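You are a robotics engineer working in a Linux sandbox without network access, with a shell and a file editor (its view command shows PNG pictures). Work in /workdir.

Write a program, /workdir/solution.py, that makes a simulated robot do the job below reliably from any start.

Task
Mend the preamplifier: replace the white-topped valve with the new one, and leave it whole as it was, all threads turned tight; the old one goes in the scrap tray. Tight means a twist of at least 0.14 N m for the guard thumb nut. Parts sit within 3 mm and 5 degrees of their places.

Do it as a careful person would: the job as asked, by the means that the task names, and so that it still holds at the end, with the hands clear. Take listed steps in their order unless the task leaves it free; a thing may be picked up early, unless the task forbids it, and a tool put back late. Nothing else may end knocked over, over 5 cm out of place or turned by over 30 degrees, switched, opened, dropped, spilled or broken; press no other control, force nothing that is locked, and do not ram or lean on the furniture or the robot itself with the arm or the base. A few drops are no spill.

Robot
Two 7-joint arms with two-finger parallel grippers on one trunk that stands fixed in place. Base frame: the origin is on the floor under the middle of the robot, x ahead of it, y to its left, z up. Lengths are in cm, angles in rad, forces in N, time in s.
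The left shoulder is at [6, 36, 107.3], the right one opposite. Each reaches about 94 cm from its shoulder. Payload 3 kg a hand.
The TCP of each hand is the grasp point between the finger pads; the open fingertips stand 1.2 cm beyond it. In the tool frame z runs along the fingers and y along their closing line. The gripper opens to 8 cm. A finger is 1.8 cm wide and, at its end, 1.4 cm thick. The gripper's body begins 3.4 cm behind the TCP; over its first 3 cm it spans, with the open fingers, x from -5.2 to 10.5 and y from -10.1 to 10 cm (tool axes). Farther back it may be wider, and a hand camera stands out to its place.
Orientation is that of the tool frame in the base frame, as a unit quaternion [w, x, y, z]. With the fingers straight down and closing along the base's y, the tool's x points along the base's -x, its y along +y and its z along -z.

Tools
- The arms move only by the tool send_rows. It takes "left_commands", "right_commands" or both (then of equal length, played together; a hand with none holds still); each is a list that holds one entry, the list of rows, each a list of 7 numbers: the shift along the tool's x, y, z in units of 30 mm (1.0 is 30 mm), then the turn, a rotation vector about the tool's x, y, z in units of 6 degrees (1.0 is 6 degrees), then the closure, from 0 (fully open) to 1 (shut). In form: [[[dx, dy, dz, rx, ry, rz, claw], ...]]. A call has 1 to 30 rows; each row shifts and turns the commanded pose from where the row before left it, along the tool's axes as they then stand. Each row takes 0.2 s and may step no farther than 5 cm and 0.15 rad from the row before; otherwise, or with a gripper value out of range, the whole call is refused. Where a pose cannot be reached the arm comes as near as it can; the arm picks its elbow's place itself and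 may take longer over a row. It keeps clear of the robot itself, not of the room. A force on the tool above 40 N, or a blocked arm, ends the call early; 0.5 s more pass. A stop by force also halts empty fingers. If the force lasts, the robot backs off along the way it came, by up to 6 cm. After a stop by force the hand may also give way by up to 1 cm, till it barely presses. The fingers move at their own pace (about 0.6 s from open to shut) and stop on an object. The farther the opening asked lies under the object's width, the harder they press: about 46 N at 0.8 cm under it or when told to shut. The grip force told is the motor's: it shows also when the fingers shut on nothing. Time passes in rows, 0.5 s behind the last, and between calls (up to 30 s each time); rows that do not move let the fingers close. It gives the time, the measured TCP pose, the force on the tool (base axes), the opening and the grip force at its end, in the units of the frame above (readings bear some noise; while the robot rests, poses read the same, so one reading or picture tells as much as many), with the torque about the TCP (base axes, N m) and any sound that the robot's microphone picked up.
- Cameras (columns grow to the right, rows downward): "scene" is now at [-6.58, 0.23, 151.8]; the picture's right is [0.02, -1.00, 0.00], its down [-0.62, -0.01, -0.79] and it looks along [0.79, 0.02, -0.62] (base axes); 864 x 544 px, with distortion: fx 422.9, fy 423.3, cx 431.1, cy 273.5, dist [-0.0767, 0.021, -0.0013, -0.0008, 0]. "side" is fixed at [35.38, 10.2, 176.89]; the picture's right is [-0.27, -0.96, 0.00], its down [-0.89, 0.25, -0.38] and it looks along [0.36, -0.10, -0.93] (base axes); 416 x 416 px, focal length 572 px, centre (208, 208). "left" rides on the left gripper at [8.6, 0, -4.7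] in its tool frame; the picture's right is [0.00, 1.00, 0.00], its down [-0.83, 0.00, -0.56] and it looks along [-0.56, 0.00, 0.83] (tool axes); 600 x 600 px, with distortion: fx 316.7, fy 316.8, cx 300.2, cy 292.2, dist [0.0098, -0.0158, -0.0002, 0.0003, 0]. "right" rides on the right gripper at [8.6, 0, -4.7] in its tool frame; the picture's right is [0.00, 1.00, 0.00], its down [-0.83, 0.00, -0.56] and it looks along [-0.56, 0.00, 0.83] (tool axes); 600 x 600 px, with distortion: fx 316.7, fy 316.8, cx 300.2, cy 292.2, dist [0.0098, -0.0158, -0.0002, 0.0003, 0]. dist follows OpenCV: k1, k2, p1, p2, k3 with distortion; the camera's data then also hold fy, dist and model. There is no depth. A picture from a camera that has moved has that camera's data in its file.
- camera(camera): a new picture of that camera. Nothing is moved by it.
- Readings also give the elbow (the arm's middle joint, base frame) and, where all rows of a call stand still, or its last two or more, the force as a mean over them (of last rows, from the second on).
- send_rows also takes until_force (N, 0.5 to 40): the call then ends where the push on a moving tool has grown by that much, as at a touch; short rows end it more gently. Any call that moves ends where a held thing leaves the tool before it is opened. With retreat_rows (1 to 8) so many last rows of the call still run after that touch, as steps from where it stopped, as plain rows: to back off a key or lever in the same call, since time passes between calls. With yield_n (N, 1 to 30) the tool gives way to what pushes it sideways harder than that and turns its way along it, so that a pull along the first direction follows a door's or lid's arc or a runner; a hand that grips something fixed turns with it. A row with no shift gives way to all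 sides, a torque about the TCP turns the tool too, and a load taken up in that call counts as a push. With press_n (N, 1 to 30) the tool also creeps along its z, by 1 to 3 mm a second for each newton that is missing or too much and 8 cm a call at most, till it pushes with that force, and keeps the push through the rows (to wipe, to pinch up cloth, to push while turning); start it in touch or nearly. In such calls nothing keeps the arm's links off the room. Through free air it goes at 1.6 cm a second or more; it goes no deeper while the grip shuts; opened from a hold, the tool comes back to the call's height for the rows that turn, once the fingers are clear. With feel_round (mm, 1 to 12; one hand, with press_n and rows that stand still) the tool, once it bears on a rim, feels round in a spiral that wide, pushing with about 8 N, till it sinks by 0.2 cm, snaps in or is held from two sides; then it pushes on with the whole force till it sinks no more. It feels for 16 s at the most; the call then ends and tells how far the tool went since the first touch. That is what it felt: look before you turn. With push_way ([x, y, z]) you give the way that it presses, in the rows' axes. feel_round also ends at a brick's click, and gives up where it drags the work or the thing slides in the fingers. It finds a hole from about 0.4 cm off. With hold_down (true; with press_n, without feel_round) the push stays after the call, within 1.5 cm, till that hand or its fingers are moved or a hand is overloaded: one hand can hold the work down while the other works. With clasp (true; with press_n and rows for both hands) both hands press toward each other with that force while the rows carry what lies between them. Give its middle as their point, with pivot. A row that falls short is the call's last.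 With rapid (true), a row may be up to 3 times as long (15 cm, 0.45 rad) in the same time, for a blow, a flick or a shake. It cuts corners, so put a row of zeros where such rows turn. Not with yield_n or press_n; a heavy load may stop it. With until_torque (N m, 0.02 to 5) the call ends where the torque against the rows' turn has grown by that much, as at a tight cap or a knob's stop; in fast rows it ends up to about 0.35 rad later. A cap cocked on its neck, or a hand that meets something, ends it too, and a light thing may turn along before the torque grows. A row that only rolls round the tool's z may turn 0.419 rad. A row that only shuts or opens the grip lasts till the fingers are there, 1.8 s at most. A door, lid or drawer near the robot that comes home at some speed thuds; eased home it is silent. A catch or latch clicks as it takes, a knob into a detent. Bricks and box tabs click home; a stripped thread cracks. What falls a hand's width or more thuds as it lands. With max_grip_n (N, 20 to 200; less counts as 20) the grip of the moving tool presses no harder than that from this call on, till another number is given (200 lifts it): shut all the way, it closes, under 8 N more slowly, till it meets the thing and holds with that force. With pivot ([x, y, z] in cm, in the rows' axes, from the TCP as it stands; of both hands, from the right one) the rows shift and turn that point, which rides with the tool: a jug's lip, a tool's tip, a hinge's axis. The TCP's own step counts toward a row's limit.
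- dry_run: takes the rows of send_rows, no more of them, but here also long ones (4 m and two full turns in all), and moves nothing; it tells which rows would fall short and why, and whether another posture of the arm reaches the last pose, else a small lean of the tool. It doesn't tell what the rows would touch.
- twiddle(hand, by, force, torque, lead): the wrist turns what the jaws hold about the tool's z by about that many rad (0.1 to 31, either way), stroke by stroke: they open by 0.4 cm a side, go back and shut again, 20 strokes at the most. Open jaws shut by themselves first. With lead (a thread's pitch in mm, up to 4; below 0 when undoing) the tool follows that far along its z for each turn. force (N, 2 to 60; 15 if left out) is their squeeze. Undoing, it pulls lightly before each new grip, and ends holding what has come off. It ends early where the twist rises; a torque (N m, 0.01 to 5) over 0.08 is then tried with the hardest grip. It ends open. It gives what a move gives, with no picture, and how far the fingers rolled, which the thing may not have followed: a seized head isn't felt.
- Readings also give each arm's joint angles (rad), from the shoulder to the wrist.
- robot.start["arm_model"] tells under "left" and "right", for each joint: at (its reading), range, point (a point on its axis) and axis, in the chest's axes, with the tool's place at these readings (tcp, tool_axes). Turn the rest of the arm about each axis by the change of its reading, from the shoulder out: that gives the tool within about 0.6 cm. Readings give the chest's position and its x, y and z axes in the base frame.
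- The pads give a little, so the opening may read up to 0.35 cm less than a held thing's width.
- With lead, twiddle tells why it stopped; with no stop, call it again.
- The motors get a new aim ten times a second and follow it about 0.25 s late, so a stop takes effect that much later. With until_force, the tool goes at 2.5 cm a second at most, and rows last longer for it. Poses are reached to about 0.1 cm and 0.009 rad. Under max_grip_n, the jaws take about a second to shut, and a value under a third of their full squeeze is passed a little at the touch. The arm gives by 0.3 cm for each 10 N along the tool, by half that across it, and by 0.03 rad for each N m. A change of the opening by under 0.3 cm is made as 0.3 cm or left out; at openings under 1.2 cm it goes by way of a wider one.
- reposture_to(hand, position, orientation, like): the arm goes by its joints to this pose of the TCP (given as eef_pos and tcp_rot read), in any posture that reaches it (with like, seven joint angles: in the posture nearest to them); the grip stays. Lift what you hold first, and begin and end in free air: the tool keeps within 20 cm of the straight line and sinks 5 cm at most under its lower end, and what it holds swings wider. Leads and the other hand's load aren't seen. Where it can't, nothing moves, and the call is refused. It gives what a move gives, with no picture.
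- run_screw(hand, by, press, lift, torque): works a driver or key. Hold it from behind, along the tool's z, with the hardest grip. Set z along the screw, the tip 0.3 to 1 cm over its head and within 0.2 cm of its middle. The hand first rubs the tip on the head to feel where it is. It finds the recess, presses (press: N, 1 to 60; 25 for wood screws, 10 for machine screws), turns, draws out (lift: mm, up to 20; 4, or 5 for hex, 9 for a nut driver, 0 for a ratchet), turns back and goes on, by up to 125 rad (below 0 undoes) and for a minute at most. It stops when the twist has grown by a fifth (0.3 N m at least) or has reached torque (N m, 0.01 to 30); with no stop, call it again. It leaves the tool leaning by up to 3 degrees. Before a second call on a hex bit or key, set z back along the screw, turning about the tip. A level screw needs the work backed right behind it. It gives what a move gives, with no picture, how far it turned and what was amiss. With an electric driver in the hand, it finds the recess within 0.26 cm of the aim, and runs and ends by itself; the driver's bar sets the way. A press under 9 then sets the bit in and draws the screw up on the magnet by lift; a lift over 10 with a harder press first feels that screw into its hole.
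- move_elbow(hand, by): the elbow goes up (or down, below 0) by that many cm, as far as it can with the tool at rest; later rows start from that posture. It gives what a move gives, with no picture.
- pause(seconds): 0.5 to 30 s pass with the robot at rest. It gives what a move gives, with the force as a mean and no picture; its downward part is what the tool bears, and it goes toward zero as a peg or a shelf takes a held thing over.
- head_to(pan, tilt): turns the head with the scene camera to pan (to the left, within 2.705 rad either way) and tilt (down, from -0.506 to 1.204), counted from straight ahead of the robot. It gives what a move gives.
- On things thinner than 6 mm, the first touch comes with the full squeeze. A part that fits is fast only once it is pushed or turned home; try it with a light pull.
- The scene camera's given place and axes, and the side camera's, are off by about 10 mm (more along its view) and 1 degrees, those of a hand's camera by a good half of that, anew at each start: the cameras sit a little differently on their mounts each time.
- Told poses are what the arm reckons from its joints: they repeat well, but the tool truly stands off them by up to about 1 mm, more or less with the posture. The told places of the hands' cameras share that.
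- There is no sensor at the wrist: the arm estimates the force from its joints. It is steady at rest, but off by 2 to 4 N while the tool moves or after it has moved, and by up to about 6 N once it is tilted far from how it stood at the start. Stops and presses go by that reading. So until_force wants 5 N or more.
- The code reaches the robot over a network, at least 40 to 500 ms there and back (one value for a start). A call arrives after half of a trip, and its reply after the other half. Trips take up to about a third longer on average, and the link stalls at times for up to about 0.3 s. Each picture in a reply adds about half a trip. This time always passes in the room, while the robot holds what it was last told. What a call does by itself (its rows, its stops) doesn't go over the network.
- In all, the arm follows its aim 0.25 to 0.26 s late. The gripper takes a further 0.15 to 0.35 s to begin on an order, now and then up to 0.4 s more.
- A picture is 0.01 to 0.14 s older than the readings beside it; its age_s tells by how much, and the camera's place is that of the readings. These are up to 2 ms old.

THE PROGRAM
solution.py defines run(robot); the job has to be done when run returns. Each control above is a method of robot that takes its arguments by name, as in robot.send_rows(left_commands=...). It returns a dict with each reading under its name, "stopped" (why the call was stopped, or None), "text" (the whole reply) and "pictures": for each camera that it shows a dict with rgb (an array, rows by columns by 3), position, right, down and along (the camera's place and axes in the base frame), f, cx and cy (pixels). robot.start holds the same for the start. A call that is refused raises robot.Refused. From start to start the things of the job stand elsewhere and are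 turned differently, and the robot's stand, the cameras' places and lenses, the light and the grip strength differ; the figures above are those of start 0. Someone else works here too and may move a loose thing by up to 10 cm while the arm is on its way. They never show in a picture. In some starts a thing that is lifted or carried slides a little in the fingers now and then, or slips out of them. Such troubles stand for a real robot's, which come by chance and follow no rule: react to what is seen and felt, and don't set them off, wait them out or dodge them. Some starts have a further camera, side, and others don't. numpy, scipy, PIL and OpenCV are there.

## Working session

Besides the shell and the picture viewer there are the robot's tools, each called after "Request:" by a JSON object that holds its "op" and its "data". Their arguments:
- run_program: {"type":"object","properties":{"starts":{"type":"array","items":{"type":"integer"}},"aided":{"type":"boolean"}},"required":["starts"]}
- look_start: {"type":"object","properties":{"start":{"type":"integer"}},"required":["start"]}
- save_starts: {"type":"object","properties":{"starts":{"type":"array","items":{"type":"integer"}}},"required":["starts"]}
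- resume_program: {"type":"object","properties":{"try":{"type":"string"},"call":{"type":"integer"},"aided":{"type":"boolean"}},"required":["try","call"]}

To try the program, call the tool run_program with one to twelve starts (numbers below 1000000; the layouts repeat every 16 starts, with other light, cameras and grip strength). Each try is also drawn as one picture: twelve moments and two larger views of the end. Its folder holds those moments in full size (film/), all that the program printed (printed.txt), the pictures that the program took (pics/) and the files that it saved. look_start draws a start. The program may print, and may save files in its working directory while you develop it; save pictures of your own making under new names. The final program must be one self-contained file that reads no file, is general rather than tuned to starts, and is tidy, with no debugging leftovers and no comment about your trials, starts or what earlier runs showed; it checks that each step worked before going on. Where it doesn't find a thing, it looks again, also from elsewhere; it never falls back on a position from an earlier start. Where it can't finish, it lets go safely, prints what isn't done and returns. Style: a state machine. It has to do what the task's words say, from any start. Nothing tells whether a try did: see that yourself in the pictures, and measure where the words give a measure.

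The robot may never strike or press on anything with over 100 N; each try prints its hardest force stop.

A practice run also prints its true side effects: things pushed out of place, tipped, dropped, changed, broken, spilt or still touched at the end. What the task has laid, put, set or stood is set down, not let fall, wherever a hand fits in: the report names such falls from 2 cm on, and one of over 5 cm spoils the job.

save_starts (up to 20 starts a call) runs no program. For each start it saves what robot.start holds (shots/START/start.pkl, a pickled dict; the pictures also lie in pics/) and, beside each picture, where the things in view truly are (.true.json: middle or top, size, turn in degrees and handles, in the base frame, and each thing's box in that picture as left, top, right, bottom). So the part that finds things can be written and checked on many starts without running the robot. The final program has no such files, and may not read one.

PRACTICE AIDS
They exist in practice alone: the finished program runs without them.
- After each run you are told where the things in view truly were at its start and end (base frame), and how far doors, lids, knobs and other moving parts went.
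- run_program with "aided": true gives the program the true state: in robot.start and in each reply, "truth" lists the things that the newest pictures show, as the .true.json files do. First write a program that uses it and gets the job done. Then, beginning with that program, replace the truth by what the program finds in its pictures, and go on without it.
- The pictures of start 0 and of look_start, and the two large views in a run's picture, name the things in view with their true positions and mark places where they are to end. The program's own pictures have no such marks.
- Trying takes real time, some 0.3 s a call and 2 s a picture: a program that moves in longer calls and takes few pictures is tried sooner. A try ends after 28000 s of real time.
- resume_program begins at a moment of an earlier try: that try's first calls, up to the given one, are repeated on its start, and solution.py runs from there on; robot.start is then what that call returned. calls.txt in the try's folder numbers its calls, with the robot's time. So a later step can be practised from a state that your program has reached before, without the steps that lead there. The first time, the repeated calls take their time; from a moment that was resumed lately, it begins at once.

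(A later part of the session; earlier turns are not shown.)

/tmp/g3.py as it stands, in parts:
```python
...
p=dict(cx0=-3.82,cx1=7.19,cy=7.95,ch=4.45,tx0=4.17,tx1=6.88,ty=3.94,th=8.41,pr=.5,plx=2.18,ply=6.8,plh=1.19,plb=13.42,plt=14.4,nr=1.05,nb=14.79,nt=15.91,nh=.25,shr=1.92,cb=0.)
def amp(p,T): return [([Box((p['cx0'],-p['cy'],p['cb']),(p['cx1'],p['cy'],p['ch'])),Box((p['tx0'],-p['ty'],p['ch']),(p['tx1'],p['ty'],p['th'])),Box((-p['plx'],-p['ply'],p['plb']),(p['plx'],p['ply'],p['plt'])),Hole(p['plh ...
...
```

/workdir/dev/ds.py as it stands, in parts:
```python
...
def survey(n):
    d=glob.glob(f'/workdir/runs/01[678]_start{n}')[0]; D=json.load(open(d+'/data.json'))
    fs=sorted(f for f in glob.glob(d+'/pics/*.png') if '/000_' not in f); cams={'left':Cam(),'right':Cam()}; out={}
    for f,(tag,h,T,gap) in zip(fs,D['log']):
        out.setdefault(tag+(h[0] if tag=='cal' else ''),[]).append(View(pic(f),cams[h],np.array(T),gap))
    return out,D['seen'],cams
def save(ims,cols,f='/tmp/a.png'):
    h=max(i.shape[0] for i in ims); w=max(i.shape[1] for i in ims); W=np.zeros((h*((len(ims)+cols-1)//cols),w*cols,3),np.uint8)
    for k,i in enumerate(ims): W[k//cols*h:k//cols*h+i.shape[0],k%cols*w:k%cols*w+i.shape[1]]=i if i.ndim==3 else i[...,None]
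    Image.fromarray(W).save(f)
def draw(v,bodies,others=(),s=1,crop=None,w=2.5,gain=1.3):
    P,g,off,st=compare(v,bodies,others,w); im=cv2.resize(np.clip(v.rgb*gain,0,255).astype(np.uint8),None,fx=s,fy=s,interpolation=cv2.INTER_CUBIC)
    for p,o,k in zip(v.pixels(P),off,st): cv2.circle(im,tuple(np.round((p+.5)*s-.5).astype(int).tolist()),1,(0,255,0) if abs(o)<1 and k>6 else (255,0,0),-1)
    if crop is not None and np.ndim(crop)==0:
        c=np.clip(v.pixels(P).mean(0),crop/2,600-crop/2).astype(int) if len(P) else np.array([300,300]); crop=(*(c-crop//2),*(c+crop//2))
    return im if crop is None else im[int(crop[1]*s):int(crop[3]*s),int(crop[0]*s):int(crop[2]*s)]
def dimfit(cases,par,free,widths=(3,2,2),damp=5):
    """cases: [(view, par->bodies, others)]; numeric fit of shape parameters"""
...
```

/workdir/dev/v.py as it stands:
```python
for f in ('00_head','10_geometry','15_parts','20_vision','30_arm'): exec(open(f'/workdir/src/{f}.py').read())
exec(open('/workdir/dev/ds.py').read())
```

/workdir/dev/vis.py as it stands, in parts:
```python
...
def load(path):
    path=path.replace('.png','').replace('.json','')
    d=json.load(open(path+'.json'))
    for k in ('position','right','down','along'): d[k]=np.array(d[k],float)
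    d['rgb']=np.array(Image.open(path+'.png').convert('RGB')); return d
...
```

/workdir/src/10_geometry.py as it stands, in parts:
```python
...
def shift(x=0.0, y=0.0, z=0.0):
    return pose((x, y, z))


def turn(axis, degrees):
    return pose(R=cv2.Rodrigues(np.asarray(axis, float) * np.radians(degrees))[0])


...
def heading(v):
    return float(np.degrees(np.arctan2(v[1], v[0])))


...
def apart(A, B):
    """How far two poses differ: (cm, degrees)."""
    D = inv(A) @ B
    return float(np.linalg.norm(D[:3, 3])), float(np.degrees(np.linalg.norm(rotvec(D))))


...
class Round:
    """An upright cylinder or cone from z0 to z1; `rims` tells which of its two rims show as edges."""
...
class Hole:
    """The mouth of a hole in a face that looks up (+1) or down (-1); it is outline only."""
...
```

View /tmp/a.png

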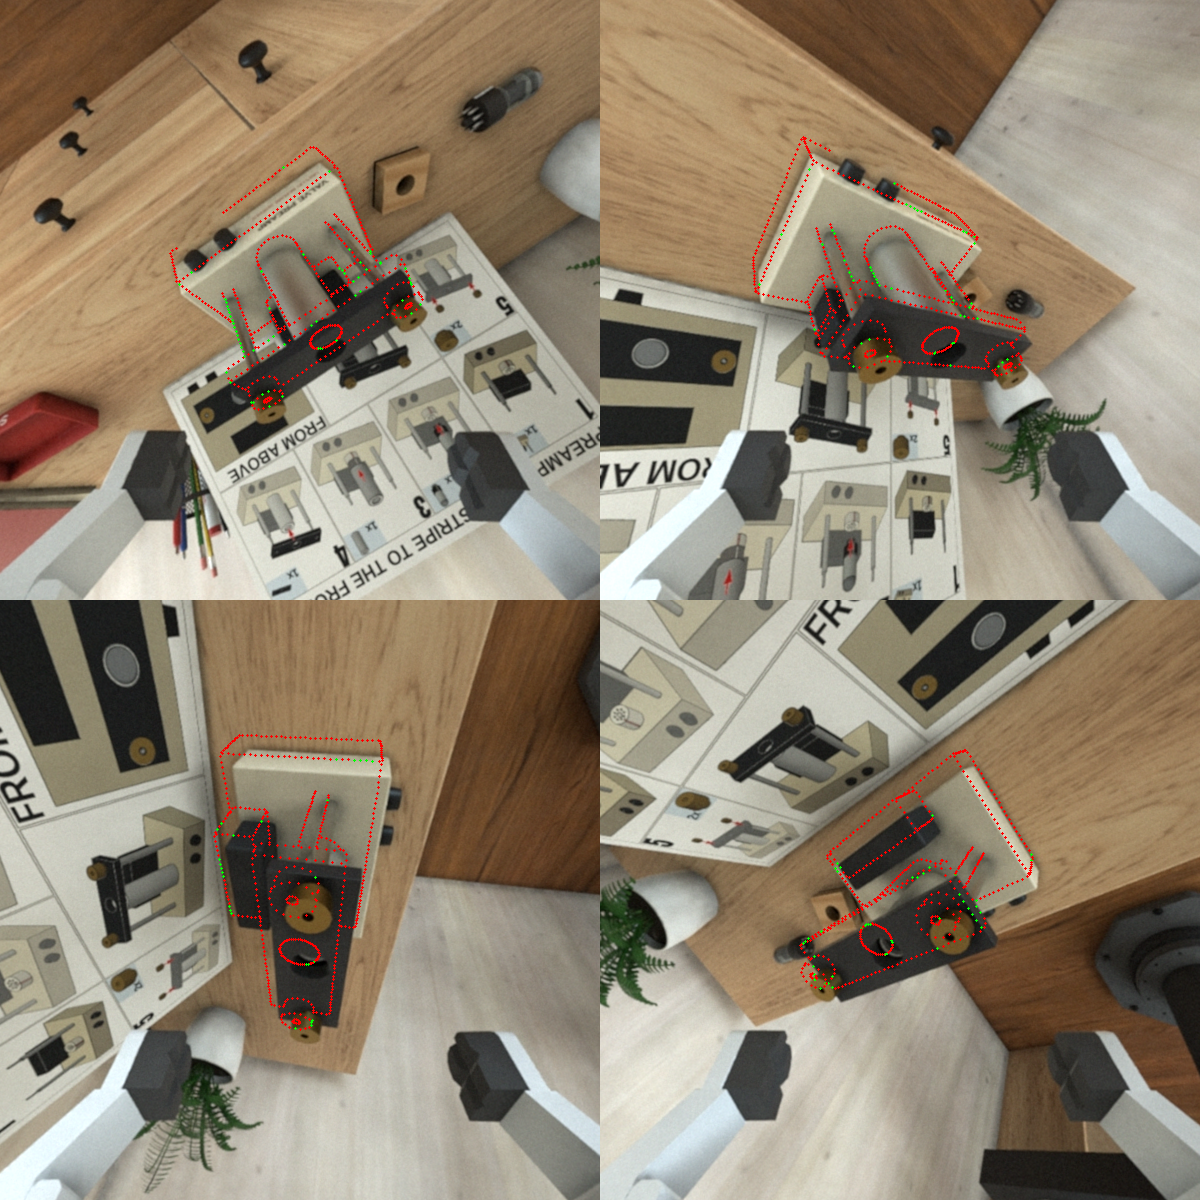

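```bash
cd /workdir; cat > /tmp/g4.py <<'E'
exec(open('/tmp/g3.py').read().split('for n in range')[0])
cal={}
S={}
for n in range(16,32):
    V,seen,cams=survey(n); T0=shift(*seen['valve shield']['centre'][:2],80); Ts={}
    for h,name,more in(('l','left',V['first']+V['left'][:1]),('r','right',V['right'][:1])):
        M,sup=fit(V['cal'+h]+more,amp(p,T0),T0,(2,2,0,0,0,3),widths=(20,16,12,9,6,4,3,3,2,2,2,2),camera=cams[name]); Ts[h]=M@T0
    cal[n]=({h:c.fix for h,c in cams.items()},Ts); S[n]=(V,seen,cams,Ts)
pickle.dump(cal,open('/tmp/cal.pkl','wb'))
vp=dict(pr=.95,p0=0.,b0=1.4,b1=3.6,br=1.6,gr=1.4,g1=6.9,top=8.2,hw=2.5,hh=2.,hr=1.1,tl=6.25,tw=3.75,th=2.4,til=5.7,tiw=3.2,tbl=6.25,tbw=3.75)
def dome(r,z0,z1):
    t=np.radians([0,30,55,78]); return [Round(r*np.cos(a),z0+(z1-z0)*np.sin(a),z0+(z1-z0)*np.sin(b),r1=r*np.cos(b),rims=(0,b==t[-1])) for a,b in zip(t,t[1:])]
def valve(p): return [Round(p['pr'],p['p0'],p['b0'],plain=True),Round(p['br'],p['b0'],p['b1']),Round(p['gr'],p['b1'],p['g1'],rims=(0,0))]+dome(p['gr'],p['g1'],p['top'])
def holder(p): return [Box((-p['hw'],-p['hw'],0),(p['hw'],p['hw'],p['hh'])),Hole(p['hr'],p['hh'])]
def tray(p): return [Box((-p['tl'],-p['tw'],0),(p['tl'],p['tw'],p['th']))]
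LIE=shift(z=1.55)@turn(EY,93)@shift(z=-4.1)
ims=[];P={}
for n,(V,seen,cams,Ts) in S.items():
    vs=V['left']+V['call']+V['calr']+V['right']; o=amp(p,Ts['l']); best=[]
    c=seen['valve']['centre']
    for yaw in range(0,360,15):
        F=shift(c[0],c[1],80)@turn(EZ,yaw); M,sup=fit(vs[:4]+vs[-3:],[(valve(vp),F@LIE)],F,(.3,.3,0,0,0,10),o,widths=(5,3,2)); best.append((sup,M@F))
    best.sort(key=lambda b:-b[0]); F=best[0][1]; other=[b[0] for b in best if F[:3,0]@b[1][:3,0]<0][0]
    c=seen['valve holder']; H=shift(*c['centre'][:2],80)@turn(EZ,c['yaw']); M,sh=fit(vs,[(holder(vp),H)],H,(.3,.3,0,0,0,5),o,widths=(4,3,2)); H2=M@H
    c=seen['scrap tray']; Y=shift(*c['centre'][:2],80)@turn(EZ,c['yaw']); M,st=fit(vs,[(tray(vp),Y)],Y,(.3,.3,0,0,0,5),o,widths=(4,3,2)); Y2=M@Y
    print(n,f"valve {best[0][0]:.2f} flipped {other:.2f} err {F[:2,3]-seen['valve']['centre'][:2]} head {heading(F[:3,0]):.0f} | holder {sh:.2f} {H2[:2,3]-H[:2,3]} {apart(H,H2)[1]:.1f} | tray {st:.2f} {Y2[:2,3]-Y[:2,3]} {apart(Y,Y2)[1]:.1f}")
    P[n]=(F,H2,Y2)
    if n in(16,17,18,19,21,22,25,31): ims+=[draw(V['left'][0],[(valve(vp),F@LIE),(holder(vp),H2)],o,s=3,crop=130)]
    if n in(16,17,18,19): ims+=[draw(V['right'][0],[(tray(vp),Y2)],o,s=2,crop=190)]
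pickle.dump(P,open('/tmp/things.pkl','wb'))
save(ims,4)
E
python /tmp/g4.py
```

```text
16 valve 0.40 flipped 0.32 err [-0.01 -0.06] head 74 | holder 0.78 [-0.09 -0.09] 0.4 | tray 0.36 [-0.01  0.06] 0.1
17 valve 0.42 flipped 0.34 err [-0.09  0.03] head -179 | holder 0.80 [-0.06  0.05] 0.2 | tray 0.44 [ 0.16 -0.18] 0.4
18 valve 0.44 flipped 0.39 err [-0.02  0.09] head 153 | holder 0.80 [-0.08  0.05] 0.1 | tray 0.48 [0.06 0.05] 0.5
19 valve 0.45 flipped 0.30 err [ 0.05 -0.13] head -153 | holder 0.81 [-0.01 -0.13] 0.3 | tray 0.38 [ 0.06 -0.04] 0.4
20 valve 0.43 flipped 0.31 err [-0.08 -0.04] head -166 | holder 0.73 [-0.16 -0.05] 0.1 | tray 0.40 [ 0.06 -0.08] 0.4
21 valve 0.54 flipped 0.37 err [0.07 0.04] head 45 | holder 0.83 [-0.01 -0.06] 0.4 | tray 0.55 [ 0.01 -0.16] 0.5
22 valve 0.58 flipped 0.37 err [ 0.  -0.1] head -17 | holder 0.85 [ 0.01 -0.13] 0.4 | tray 0.60 [ 0.17 -0.09] 0.9
23 valve 0.51 flipped 0.30 err [-0.12 -0.11] head -166 | holder 0.76 [ 0.05 -0.12] 0.2 | tray 0.61 [ 0.09 -0.23] 0.0
24 valve 0.57 flipped 0.41 err [-0.04  0.06] head 88 | holder 0.81 [-0.13  0.06] 0.1 | tray 0.51 [0.05 0.04] 1.2
25 valve 0.47 flipped 0.35 err [-0.04 -0.05] head -39 | holder 0.82 [-0.13  0.06] 0.6 | tray 0.45 [ 0.11 -0.05] 1.0
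26 valve 0.51 flipped 0.36 err [-0.11 -0.  ] head -130 | holder 0.83 [-0.14  0.01] 0.5 | tray 0.64 [-0.01 -0.08] 0.3
27 valve 0.50 flipped 0.33 err [-0.13 -0.02] head -121 | holder 0.87 [-0.1  -0.05] 0.1 | tray 0.47 [-0.02  0.07] 0.1
28 valve 0.64 flipped 0.37 err [-0.14  0.02] head -178 | holder 0.88 [-0.09  0.11] 0.2 | tray 0.47 [-0.    0.01] 0.5
29 valve 0.48 flipped 0.35 err [-0.05  0.12] head 10 | holder 0.79 [-0.15  0.19] 0.3 | tray 0.50 [ 0.14 -0.09] 0.5
30 valve 0.54 flipped 0.38 err [-0.05  0.04] head -177 | holder 0.81 [0.02 0.09] 0.2 | tray 0.38 [ 0.03 -0.01] 0.3
31 valve 0.45 flipped 0.34 err [-0.07  0.04] head -131 | holder 0.71 [-0.14  0.12] 0.3 | tray 0.44 [0.02 0.  ] 0.2
```

View /tmp/a.png

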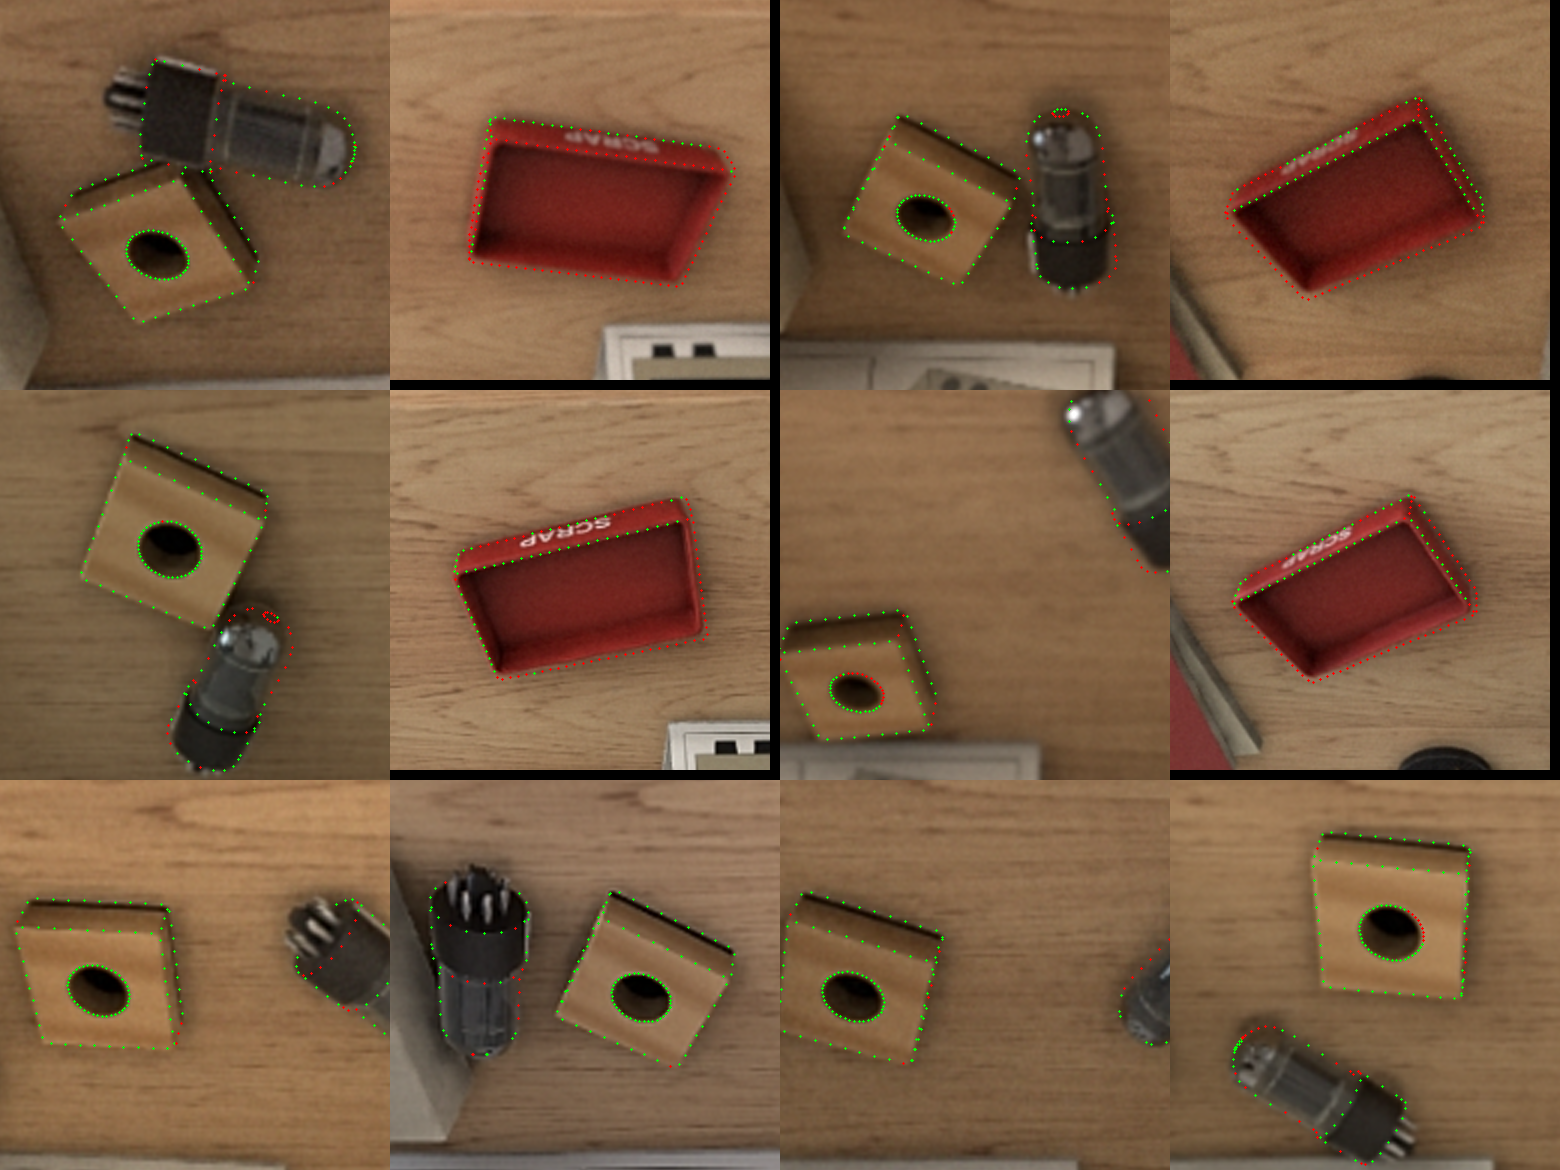

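```bash
cd /workdir; cat > /tmp/g5.py <<'E'
exec(open('/tmp/g3.py').read().split('for n in range')[0])
src=open('/tmp/g4.py').read(); exec(src[src.index('vp=dict'):src.index('ims=[]')])
cal=pickle.load(open('/tmp/cal.pkl','rb')); P={n:list(v) for n,v in pickle.load(open('/tmp/things.pkl','rb')).items()}; S={}
for n in range(16,32):
    V,seen,cams=survey(n)
    for h in cams: cams[h].fix=cal[n][0][h]
    S[n]=(V['left']+V['call']+V['calr']+V['right'],amp(p,cal[n][1]['l']),V,seen)
vp.update(lz=1.55,lt=93.,sr=.4,pp=.85,q0=.4,tb=0.)
def valve(p): return [Round(p['sr'],p['p0'],p['b0'],rims=(0,0)),Round(p['pr'],p['q0'],p['b0'],rims=(0,0)),Round(p['br'],p['b0'],p['b1']),Round(p['gr'],p['b1'],p['g1'],rims=(0,0))]+dome(p['gr'],p['g1'],p['top'])
def lie(p): return shift(z=p['lz'])@turn(EY,p['lt'])@shift(z=-4.1)
for it in range(4):
    r=[dimfit([(v,(lambda q,F=P[n][0]:[(valve(q),F@lie(q))]),o+[(holder(vp),P[n][1])]) for n,(vs,o,V,_) in S.items() for v in vs],vp,['b0','b1','br','gr','g1','lz','lt','pr','sr'],(3,2),damp=.5),
       dimfit([(v,(lambda q,F=P[n][1]:[(holder(q),F)]),o) for n,(vs,o,V,_) in S.items() for v in vs[:4]],vp,['hw','hh','hr'],(3,2)),
       dimfit([(v,(lambda q,F=P[n][2]:[(tray(q),F)]),o) for n,(vs,o,V,_) in S.items() for v in vs[-6:]],vp,['tl','tw','th'],(4,3,2))]
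    sup=[]
    for n,(vs,o,V,_) in S.items():
        s=[]
        for k,(sh,R) in enumerate(((valve(vp),lie(vp)),(holder(vp),np.eye(4)),(tray(vp),np.eye(4)))):
            F=P[n][k]; M,u=fit(vs,[(sh,F@R)],F,(.3,.3,0,0,0,5),o,widths=(3,2,2)); P[n][k]=M@F; s.append(u)
        sup.append(s)
    print(np.array(r),np.mean(sup,0),np.min(sup,0),{k:round(float(v),2) for k,v in vp.items()})
print(np.array([(inv(P[n][0])@[*S[n][3]['valve']['centre'],1])[:2] for n in S]).T)
pickle.dump(P,open('/tmp/things.pkl','wb'))
ims=[]
for n in (16,18,19,21,22,24,25,31):
    vs,o,V,_=S[n]; ims+=[draw(V['left'][0],[(valve(vp),P[n][0]@lie(vp))],o,s=4,crop=96)]
save(ims,4)
E
python /tmp/g5.py
```

```text
[0.65 0.31 0.69] [0.55 0.83 0.64] [0.43 0.73 0.41] {'pr': 0.91, 'p0': 0.0, 'b0': 1.39, 'b1': 3.49, 'br': 1.55, 'gr': 1.39, 'g1': 7.0, 'top': 8.2, 'hw': 2.5, 'hh': 2.0, 'hr': 1.03, 'tl': 6.16, 'tw': 3.62, 'th': 2.17, 'til': 5.7, 'tiw': 3.2, 'tbl': 6.25, 'tbw': 3.75, 'lz': 1.53, 'lt': 92.63, 'sr': 0.44, 'pp': 0.85, 'q0': 0.4, 'tb': 0.0}
[0.56 0.31 0.5 ] [0.58 0.83 0.64] [0.46 0.72 0.42] {'pr': 0.93, 'p0': 0.0, 'b0': 1.39, 'b1': 3.42, 'br': 1.53, 'gr': 1.39, 'g1': 7.01, 'top': 8.2, 'hw': 2.5, 'hh': 2.0, 'hr': 1.04, 'tl': 6.17, 'tw': 3.6, 'th': 2.18, 'til': 5.7, 'tiw': 3.2, 'tbl': 6.25, 'tbw': 3.75, 'lz': 1.53, 'lt': 92.4, 'sr': 0.39, 'pp': 0.85, 'q0': 0.4, 'tb': 0.0}
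[0.53 0.31 0.48] [0.57 0.83 0.64] [0.46 0.72 0.42] {'pr': 0.93, 'p0': 0.0, 'b0': 1.41, 'b1': 3.37, 'br': 1.53, 'gr': 1.39, 'g1': 7.0, 'top': 8.2, 'hw': 2.5, 'hh': 2.0, 'hr': 1.04, 'tl': 6.17, 'tw': 3.59, 'th': 2.18, 'til': 5.7, 'tiw': 3.2, 'tbl': 6.25, 'tbw': 3.75, 'lz': 1.54, 'lt': 92.34, 'sr': 0.36, 'pp': 0.85, 'q0': 0.4, 'tb': 0.0}
[0.53 0.31 0.48] [0.58 0.83 0.64] [0.46 0.73 0.42] {'pr': 0.92, 'p0': 0.0, 'b0': 1.41, 'b1': 3.37, 'br': 1.52, 'gr': 1.39, 'g1': 6.97, 'top': 8.2, 'hw': 2.5, 'hh': 2.0, 'hr': 1.04, 'tl': 6.16, 'tw': 3.59, 'th': 2.18, 'til': 5.7, 'tiw': 3.2, 'tbl': 6.25, 'tbw': 3.75, 'lz': 1.55, 'lt': 92.41, 'sr': 0.32, 'pp': 0.85, 'q0': 0.4, 'tb': 0.0}
[[ 0.05 -0.05 -0.03 -0.03 -0.15  0.02 -0.06 -0.17 -0.05  0.06 -0.1  -0.06 -0.14  0.05 -0.01 -0.02]
 [-0.06  0.02  0.07 -0.16 -0.06  0.06  0.08 -0.04 -0.17  0.08  0.12  0.05  0.09 -0.18  0.09  0.1 ]]
```

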